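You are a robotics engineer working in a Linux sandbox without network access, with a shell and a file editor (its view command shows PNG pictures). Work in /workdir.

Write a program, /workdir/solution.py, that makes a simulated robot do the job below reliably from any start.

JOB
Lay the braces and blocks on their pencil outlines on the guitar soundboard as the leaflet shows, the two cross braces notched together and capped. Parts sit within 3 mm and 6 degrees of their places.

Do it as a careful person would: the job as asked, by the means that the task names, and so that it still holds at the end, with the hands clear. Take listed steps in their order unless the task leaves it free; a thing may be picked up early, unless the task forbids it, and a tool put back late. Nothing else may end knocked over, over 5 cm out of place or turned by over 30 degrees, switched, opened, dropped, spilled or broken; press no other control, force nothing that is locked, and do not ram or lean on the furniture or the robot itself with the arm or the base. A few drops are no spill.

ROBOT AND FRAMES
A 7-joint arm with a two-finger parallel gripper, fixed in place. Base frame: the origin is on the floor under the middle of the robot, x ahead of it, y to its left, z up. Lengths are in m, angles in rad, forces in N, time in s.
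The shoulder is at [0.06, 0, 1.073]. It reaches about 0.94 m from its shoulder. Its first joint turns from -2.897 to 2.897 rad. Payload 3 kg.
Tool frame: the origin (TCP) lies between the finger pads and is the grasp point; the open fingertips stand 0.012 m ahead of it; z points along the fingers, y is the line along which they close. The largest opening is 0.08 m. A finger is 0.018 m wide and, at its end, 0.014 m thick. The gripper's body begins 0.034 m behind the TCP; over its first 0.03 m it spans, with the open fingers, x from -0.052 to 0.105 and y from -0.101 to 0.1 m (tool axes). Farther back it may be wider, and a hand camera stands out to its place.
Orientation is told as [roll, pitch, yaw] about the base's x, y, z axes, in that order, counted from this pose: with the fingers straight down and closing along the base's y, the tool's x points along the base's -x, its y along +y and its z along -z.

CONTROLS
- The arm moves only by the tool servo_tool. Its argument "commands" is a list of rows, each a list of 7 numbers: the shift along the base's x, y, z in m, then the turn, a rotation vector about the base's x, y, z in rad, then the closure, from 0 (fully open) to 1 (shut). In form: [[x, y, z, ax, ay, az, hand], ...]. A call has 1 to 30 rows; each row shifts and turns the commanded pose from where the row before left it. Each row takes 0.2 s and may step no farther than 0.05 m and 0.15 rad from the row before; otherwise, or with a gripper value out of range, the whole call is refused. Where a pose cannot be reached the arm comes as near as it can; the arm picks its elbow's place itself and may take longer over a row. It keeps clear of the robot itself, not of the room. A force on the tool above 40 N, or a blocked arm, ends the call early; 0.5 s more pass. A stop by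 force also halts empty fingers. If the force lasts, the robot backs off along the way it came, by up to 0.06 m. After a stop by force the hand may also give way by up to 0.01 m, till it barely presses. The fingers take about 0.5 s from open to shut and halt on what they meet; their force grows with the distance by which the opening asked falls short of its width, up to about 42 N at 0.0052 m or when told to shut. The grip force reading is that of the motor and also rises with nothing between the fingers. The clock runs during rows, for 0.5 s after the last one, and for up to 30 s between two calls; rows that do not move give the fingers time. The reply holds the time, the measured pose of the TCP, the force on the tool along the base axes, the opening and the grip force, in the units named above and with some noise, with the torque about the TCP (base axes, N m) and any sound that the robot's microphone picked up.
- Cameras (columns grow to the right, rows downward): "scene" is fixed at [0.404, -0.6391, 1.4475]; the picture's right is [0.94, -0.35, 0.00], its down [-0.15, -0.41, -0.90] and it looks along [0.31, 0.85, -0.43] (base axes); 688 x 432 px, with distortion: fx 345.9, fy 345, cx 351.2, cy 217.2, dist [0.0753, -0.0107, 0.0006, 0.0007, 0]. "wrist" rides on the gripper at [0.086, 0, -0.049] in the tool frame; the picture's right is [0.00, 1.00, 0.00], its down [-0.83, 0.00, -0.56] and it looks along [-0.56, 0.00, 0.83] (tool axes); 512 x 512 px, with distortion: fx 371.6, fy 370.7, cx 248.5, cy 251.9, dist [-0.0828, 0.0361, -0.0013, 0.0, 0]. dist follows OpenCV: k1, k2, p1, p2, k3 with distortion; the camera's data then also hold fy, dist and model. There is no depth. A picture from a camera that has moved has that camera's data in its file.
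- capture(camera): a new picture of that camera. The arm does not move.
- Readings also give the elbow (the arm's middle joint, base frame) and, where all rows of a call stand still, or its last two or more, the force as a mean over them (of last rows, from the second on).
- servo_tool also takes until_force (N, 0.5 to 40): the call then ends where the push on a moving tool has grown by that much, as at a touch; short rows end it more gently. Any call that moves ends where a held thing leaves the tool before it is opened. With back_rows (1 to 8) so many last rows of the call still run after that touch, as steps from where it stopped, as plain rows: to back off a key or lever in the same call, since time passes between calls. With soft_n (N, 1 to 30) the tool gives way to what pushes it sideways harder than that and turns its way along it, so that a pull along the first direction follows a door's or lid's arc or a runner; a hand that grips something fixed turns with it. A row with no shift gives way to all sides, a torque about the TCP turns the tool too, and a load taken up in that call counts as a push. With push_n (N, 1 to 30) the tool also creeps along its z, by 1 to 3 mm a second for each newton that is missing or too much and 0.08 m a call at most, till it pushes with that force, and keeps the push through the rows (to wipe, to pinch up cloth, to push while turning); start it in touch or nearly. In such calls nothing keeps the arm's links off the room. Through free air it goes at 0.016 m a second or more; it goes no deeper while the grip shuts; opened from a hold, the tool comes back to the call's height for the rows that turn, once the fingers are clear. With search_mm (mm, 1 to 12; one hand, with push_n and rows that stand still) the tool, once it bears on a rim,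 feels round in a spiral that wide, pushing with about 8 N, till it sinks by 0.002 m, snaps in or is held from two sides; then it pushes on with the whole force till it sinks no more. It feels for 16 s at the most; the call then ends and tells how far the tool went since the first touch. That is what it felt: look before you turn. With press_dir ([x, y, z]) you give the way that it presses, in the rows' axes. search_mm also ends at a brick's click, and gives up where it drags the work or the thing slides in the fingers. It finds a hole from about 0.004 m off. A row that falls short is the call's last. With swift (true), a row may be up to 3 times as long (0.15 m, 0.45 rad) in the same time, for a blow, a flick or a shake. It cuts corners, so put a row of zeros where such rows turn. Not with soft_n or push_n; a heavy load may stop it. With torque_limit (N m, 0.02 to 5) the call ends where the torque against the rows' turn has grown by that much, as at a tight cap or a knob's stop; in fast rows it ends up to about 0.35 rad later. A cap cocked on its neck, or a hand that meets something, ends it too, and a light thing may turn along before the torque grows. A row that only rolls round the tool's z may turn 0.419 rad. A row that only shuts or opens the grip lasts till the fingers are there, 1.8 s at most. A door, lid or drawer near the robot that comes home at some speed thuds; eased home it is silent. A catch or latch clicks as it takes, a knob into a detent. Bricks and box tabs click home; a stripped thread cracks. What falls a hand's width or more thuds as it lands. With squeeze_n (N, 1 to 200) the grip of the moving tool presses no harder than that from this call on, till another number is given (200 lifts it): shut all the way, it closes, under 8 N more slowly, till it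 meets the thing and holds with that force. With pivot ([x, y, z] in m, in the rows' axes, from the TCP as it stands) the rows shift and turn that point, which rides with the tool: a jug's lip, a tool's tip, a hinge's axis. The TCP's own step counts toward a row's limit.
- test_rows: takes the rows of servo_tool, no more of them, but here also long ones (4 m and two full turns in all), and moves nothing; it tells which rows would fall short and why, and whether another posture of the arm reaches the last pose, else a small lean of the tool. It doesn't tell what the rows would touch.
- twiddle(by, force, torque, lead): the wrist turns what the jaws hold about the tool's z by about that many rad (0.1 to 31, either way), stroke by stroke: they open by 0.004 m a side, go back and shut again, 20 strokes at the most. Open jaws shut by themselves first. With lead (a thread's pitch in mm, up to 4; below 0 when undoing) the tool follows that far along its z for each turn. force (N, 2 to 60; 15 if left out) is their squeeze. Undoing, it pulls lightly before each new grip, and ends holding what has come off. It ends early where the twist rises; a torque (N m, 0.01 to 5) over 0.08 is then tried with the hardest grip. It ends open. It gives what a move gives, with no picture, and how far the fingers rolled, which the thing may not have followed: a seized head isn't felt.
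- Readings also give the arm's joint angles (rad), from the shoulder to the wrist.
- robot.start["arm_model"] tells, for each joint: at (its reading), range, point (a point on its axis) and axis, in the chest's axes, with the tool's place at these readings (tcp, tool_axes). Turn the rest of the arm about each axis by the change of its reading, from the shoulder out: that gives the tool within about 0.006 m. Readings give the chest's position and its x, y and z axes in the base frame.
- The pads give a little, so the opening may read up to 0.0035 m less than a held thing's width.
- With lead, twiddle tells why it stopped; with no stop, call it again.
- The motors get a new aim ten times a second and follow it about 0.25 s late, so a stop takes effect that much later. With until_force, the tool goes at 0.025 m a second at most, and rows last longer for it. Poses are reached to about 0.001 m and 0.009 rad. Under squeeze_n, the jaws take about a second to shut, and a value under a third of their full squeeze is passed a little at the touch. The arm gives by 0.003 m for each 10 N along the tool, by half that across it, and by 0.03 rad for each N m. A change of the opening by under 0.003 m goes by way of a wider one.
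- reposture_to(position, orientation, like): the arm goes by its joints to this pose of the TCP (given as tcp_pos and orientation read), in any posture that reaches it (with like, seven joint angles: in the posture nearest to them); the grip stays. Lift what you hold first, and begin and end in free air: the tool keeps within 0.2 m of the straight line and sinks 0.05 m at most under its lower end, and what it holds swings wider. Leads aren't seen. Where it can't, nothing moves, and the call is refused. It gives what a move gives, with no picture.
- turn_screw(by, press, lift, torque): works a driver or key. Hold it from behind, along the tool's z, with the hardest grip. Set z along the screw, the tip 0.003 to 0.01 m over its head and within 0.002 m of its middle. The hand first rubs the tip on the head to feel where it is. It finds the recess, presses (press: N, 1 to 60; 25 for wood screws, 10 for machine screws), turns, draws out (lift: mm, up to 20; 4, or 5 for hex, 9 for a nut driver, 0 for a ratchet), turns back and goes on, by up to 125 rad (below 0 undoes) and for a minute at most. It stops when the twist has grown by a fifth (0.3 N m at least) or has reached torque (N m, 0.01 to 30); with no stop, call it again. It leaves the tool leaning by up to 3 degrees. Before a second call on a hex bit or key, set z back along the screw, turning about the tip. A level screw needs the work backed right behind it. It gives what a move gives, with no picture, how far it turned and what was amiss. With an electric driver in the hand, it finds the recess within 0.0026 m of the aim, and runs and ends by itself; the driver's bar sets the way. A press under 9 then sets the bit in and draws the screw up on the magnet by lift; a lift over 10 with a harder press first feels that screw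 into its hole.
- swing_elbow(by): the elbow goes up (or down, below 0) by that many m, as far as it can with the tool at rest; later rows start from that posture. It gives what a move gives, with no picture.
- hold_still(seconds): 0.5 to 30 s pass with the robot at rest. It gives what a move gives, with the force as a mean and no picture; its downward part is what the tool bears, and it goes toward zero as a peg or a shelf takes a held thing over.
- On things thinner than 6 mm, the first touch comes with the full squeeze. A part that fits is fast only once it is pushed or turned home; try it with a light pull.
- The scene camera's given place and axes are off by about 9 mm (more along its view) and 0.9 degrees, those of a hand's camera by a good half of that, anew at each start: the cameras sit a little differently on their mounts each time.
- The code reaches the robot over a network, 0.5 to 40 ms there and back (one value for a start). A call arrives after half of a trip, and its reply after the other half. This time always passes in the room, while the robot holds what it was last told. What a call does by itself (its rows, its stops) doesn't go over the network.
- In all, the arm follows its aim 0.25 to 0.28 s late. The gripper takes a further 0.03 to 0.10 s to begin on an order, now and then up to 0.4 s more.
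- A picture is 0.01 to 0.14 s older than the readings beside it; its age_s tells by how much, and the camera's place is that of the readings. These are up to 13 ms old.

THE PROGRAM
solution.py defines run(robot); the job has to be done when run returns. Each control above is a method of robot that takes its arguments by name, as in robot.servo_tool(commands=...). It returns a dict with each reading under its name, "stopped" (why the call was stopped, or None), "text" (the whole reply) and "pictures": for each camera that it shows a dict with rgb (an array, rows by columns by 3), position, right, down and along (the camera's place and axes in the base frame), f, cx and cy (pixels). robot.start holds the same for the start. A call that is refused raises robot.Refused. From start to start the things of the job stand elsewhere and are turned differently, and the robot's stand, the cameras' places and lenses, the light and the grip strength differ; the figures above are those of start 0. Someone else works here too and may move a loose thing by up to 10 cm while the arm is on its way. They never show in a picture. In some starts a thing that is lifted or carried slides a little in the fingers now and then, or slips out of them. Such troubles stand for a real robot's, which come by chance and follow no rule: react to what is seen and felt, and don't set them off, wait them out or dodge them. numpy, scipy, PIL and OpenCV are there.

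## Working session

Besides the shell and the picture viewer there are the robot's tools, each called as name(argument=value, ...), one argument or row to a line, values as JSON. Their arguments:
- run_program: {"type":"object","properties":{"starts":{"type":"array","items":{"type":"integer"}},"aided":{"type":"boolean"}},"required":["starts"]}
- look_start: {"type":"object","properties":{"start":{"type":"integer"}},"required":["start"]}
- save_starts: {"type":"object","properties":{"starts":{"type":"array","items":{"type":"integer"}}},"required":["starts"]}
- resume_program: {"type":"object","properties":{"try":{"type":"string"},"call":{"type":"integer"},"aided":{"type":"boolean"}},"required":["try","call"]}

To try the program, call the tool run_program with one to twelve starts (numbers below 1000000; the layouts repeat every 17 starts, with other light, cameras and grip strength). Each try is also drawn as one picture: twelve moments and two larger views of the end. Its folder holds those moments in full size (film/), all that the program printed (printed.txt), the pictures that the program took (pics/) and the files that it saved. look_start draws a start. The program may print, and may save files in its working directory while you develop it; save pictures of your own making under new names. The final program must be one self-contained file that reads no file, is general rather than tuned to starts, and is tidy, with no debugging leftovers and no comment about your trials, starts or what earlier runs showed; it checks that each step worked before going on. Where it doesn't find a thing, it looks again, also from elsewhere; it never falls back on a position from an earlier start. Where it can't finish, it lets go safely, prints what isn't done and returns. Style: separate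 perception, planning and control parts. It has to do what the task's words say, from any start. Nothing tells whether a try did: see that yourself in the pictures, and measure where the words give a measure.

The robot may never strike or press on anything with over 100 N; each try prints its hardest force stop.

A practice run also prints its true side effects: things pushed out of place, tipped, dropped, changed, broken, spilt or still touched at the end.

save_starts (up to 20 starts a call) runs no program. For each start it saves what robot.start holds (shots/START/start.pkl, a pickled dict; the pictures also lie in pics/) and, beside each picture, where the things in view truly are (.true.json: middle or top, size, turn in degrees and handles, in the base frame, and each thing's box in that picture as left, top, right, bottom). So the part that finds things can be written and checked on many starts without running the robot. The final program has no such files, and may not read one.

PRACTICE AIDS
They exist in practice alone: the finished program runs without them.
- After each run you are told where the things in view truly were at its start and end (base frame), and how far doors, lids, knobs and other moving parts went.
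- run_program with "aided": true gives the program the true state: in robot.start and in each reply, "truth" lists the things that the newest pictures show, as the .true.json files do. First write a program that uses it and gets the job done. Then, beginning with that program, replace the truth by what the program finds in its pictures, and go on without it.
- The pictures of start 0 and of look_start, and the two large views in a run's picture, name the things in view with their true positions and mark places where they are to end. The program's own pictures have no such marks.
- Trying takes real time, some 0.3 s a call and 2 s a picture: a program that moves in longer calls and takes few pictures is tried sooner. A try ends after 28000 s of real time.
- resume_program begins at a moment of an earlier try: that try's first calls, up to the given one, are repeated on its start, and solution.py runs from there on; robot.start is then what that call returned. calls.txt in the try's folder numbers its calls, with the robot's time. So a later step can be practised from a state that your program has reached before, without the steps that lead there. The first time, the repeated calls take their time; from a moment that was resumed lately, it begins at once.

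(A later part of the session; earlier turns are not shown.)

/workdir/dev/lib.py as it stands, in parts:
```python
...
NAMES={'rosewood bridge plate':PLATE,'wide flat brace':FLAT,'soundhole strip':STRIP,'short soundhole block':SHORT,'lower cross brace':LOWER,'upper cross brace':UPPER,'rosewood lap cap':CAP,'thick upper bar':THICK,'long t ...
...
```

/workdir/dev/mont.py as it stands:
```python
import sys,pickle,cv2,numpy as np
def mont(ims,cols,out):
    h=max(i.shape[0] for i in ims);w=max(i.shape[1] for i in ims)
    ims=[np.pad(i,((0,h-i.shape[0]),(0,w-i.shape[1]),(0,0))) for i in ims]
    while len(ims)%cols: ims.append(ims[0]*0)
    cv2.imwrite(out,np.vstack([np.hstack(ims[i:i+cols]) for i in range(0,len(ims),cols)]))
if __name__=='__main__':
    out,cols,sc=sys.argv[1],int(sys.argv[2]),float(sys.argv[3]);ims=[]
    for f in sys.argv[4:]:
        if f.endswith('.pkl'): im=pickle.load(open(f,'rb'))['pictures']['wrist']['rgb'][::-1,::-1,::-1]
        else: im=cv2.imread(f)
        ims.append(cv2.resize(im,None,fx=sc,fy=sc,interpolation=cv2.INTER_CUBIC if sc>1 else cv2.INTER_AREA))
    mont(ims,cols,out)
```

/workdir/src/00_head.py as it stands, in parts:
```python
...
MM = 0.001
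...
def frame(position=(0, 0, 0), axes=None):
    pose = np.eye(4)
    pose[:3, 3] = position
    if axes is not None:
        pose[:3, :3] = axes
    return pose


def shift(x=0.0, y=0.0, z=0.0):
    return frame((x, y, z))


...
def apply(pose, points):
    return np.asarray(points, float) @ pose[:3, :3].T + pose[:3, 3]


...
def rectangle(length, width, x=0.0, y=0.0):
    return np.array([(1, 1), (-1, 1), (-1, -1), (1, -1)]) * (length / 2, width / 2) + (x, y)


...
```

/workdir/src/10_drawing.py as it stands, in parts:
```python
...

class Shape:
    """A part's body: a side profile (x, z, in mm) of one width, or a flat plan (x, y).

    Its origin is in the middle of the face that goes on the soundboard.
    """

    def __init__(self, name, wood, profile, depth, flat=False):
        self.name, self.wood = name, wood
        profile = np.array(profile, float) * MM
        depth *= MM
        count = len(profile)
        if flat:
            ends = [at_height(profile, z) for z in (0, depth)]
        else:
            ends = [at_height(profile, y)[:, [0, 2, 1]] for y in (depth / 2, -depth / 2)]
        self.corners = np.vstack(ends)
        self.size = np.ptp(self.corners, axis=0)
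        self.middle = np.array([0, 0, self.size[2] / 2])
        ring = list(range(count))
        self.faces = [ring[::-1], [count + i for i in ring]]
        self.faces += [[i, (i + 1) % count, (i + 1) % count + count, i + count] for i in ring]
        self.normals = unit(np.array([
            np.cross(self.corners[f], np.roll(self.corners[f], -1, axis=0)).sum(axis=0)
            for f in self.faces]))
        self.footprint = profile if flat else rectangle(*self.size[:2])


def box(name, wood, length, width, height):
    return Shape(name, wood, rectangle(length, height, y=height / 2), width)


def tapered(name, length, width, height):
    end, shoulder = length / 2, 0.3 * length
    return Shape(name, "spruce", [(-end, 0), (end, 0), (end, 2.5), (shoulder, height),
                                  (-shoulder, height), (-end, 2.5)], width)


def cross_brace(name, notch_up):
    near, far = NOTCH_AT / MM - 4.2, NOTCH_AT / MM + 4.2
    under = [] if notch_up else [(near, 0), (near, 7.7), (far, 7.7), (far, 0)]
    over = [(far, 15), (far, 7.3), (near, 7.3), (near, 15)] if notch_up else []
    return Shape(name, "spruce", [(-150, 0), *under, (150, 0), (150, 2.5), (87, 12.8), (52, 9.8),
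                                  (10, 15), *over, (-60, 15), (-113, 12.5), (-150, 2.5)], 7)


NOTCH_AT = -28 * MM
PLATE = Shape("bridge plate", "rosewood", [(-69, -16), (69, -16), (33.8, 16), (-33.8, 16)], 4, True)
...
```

View /workdir/v/a.png

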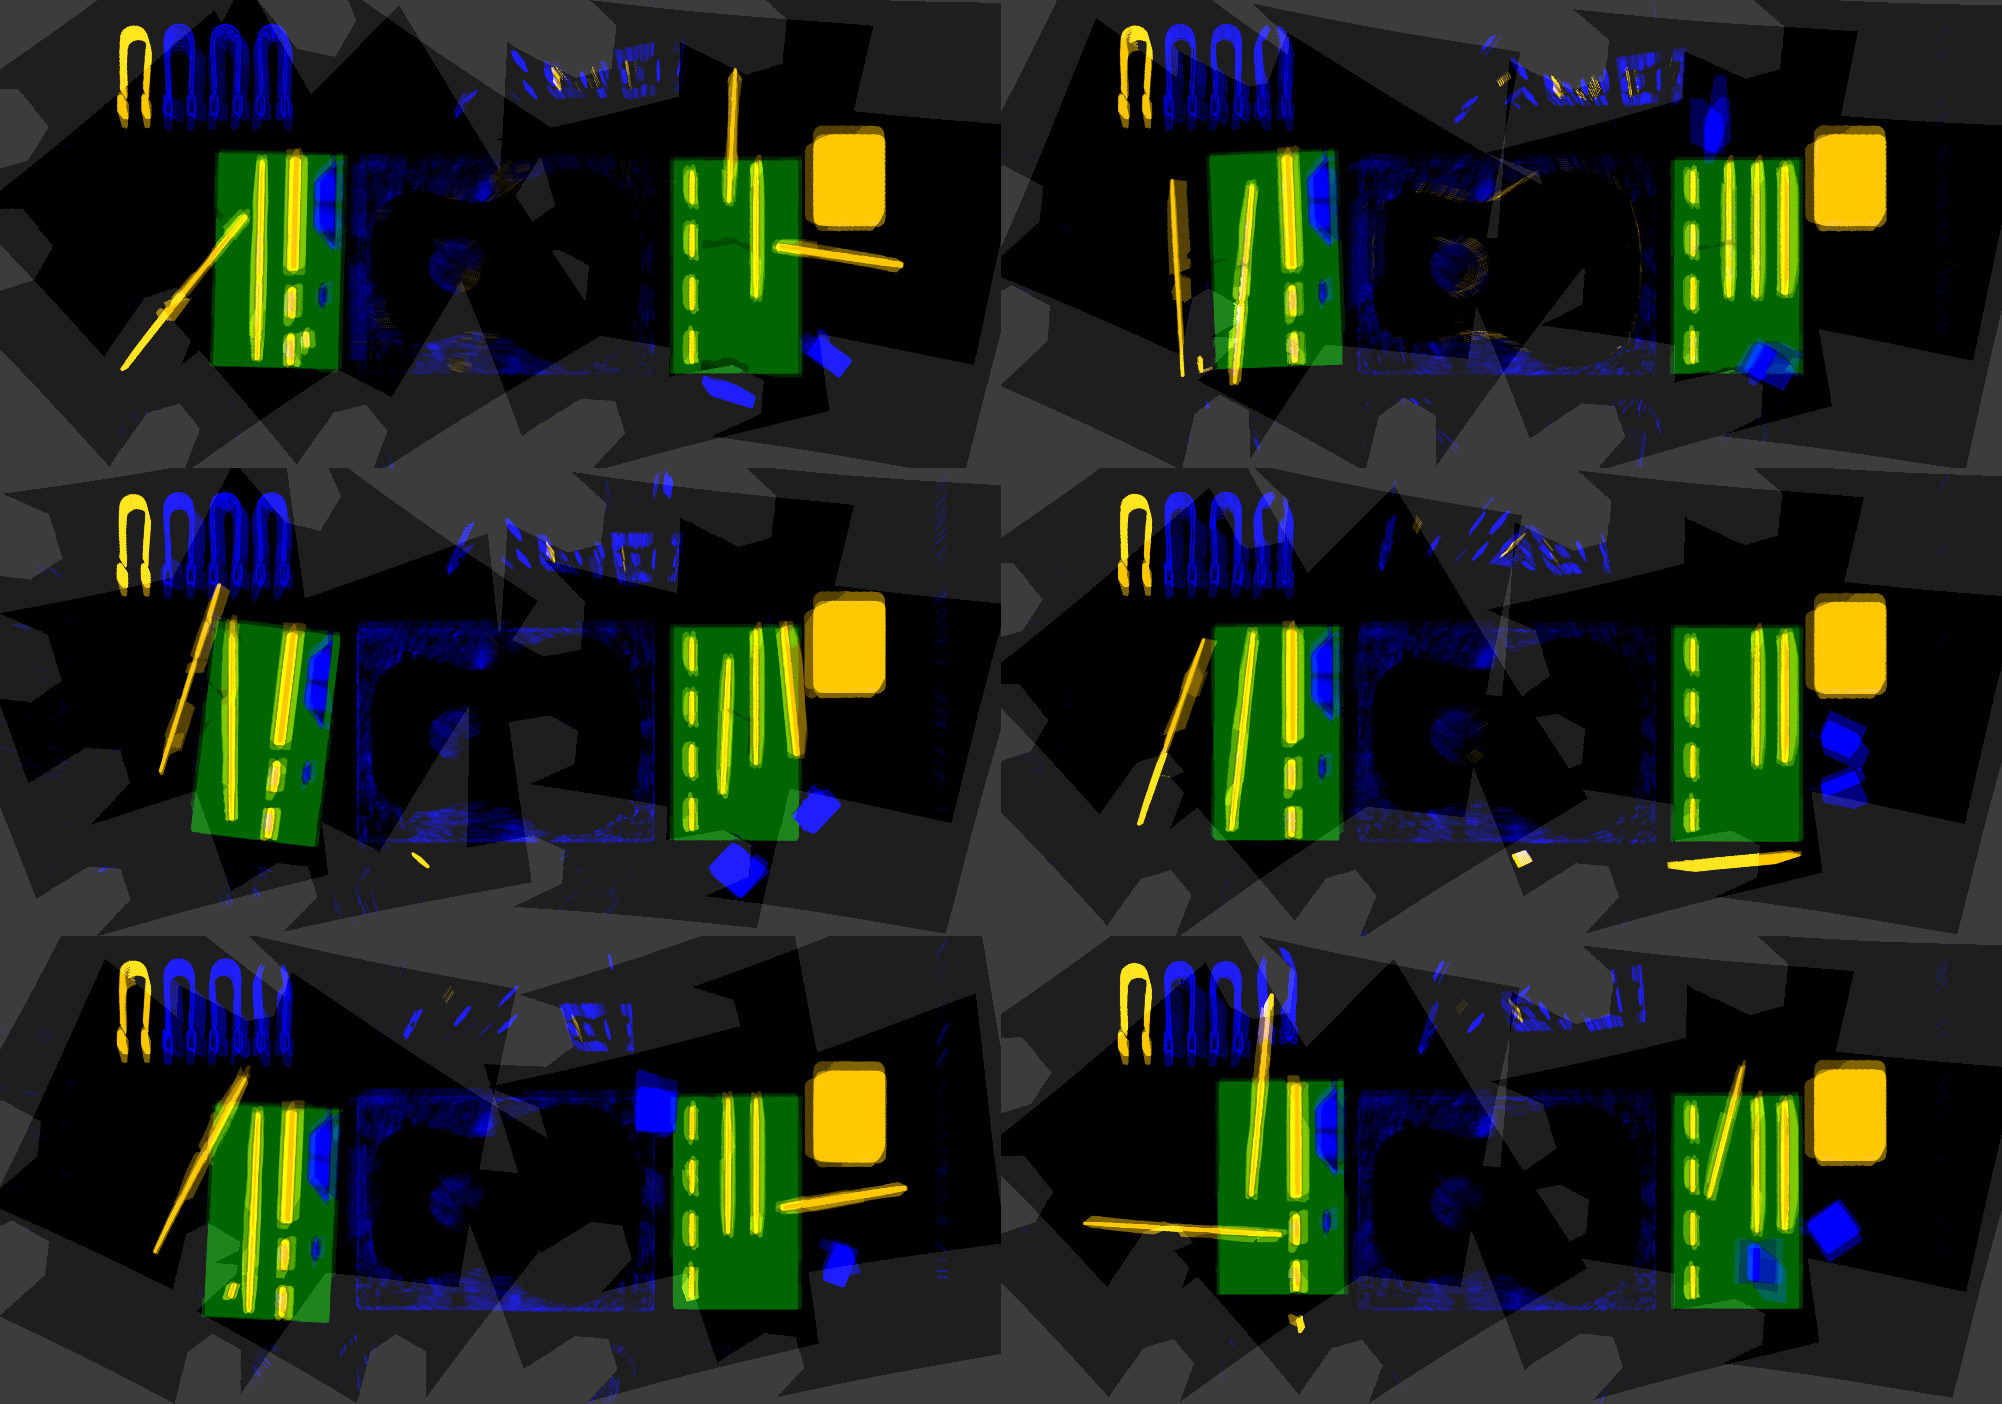

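```bash
cd /workdir; python3 dev/mont.py v/a.png 4 1 runs/004_start4/m[0-7].pkl runs/004_start4/n[0-3].pkl
```

```text
(no output)
```

View /workdir/v/a.png

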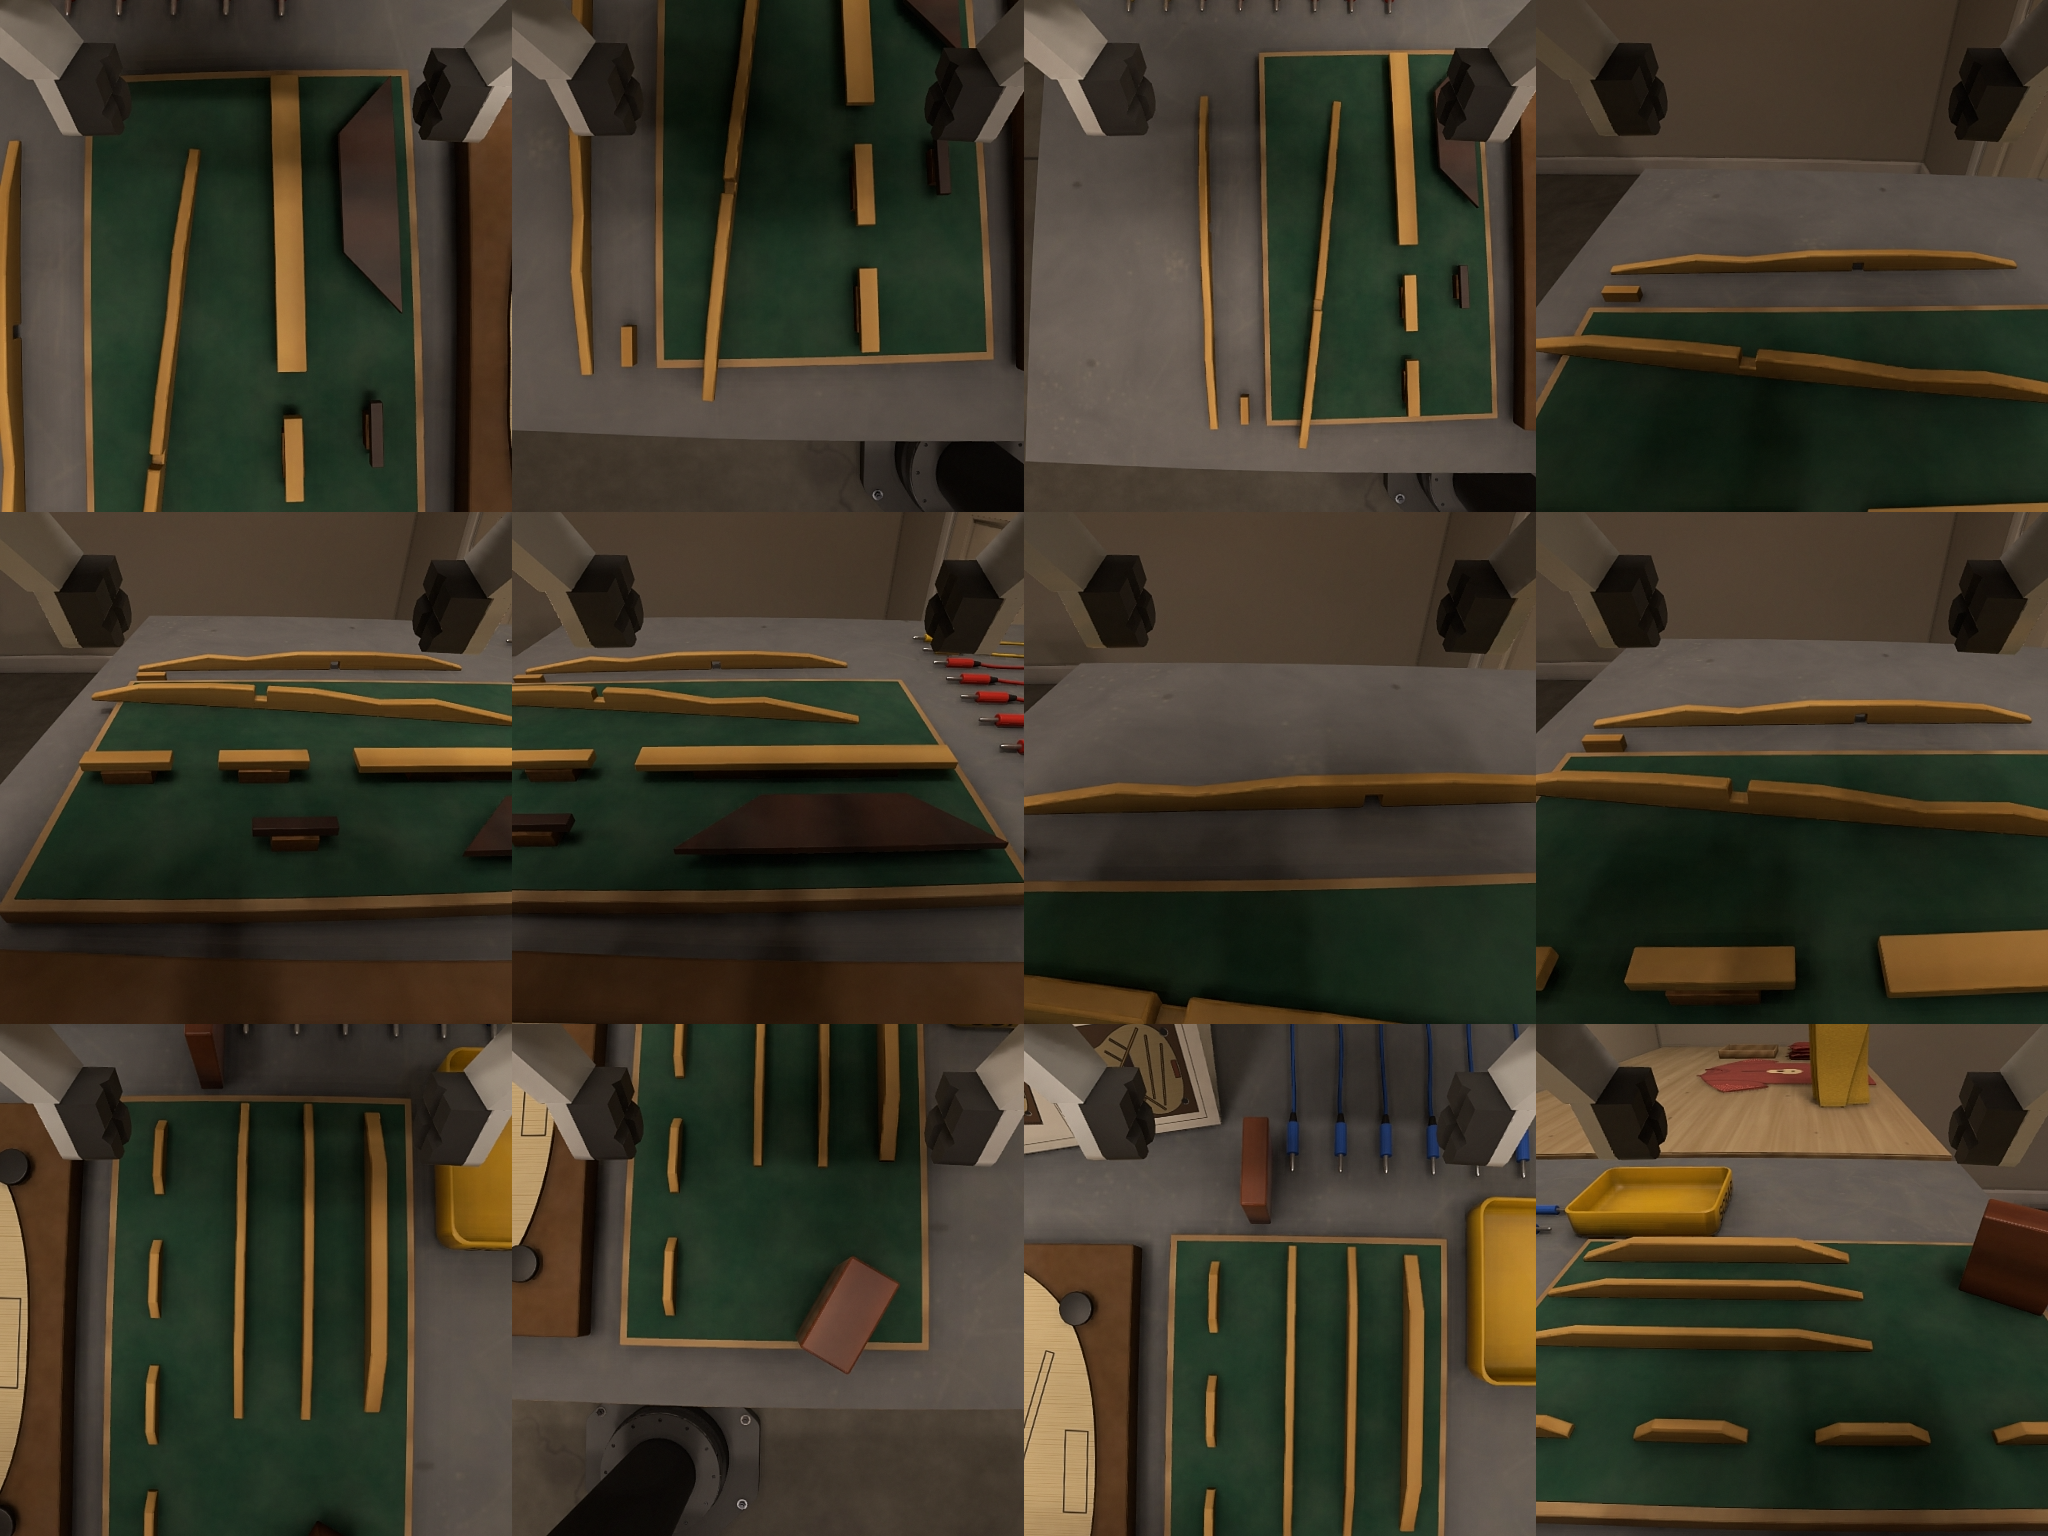

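```bash
cd /workdir; python3 - <<'E'
import re
p='src/10_drawing.py'; s=open(p).read()
s=s.replace('''        self.footprint = profile if flat else rectangle(*self.size[:2])
''','''        self.footprint = profile if flat else rectangle(*self.size[:2])
        sides = {edge: number for number, face in enumerate(self.faces)
                 for edge in zip(face, np.roll(face, -1))}
        self.edges = np.array([(*edge, number, sides[edge[::-1]]) for edge, number in sides.items()])
        self.twins = [twin for twin in (self.turned(axes) for axes in QUARTER_TURNS)
                      if self.distance(twin, np.eye(4)) < 0.1 * MM]
        self.stances = []
        for axes in QUARTER_TURNS:
            stance = self.turned(axes)
            spans = np.abs(axes) @ self.size
            if (spans[0] >= spans[1] and spans[2] < 5 * spans[1]
                    and all(self.distance(stance, other) > 0.1 * MM for other in self.stances)):
                self.stances.append(stance)

    def turned(self, axes):
        return shift(*self.middle) @ frame(axes=axes) @ shift(*-self.middle)

    def distance(self, pose, other):
        """How far the body's corners in one pose are from the nearest ones in the other."""
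        gaps = apply(pose, self.corners)[:, None] - apply(other, self.corners)
        return np.linalg.norm(gaps, axis=2).min(axis=1).max()
''')
s=s.replace('''class Shape:''','''QUARTER_TURNS = sorted(np.round(Rotation.create_group("O").as_matrix()), key=lambda m: (-m[2, 2], -m[0, 0]))


class Shape:''',1)
s=s.replace('''    Its origin is in the middle of the face that goes on the soundboard.
''','''    Its origin is in the middle of the face that goes on the soundboard.  Twins are the turns
    that leave the body as it is; stances are the ways in which it can rest, long side along x.
''')
open(p,'w').write(s)
E
cat > dev/t.py <<'E'
exec(open('dev/lib.py').read())
for s in NAMES.values(): print(s.name,len(s.twins),len(s.stances),[ (np.abs(t[:3,:3])@s.size*1e3).round().tolist() for t in s.stances])
E
python3 dev/t.py
```

```text
bridge plate 2 2 [[138.0, 32.0, 4.0], [138.0, 32.0, 4.0]]
wide flat brace 4 2 [[168.0, 16.0, 5.0], [168.0, 5.0, 16.0]]
soundhole strip 4 2 [[46.0, 10.0, 6.0], [46.0, 6.0, 10.0]]
short soundhole block 4 3 [[24.0, 7.0, 9.0], [24.0, 9.0, 7.0], [9.0, 7.0, 24.0]]
lower cross brace 1 8 [[300.0, 7.0, 15.0], [300.0, 7.0, 15.0], [300.0, 15.0, 7.0], [300.0, 15.0, 7.0], [300.0, 15.0, 7.0], [300.0, 15.0, 7.0], [300.0, 7.0, 15.0], [300.0, 7.0, 15.0]]
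upper cross brace 1 8 [[300.0, 7.0, 15.0], [300.0, 7.0, 15.0], [300.0, 15.0, 7.0], [300.0, 15.0, 7.0], [300.0, 15.0, 7.0], [300.0, 15.0, 7.0], [300.0, 7.0, 15.0], [300.0, 7.0, 15.0]]
lap cap 4 2 [[36.0, 7.0, 5.0], [36.0, 5.0, 7.0]]
thick upper bar 2 4 [[194.0, 10.0, 16.0], [194.0, 16.0, 10.0], [194.0, 16.0, 10.0], [194.0, 10.0, 16.0]]
long tone bar 2 4 [[204.0, 6.0, 12.0], [204.0, 12.0, 6.0], [204.0, 12.0, 6.0], [204.0, 6.0, 12.0]]
neck block 4 3 [[52.0, 28.0, 56.0], [56.0, 52.0, 28.0], [56.0, 28.0, 52.0]]
tail block 8 2 [[56.0, 16.0, 56.0], [56.0, 56.0, 16.0]]
finger brace 2 4 [[50.0, 6.0, 10.0], [50.0, 10.0, 6.0], [50.0, 10.0, 6.0], [50.0, 6.0, 10.0]]
```

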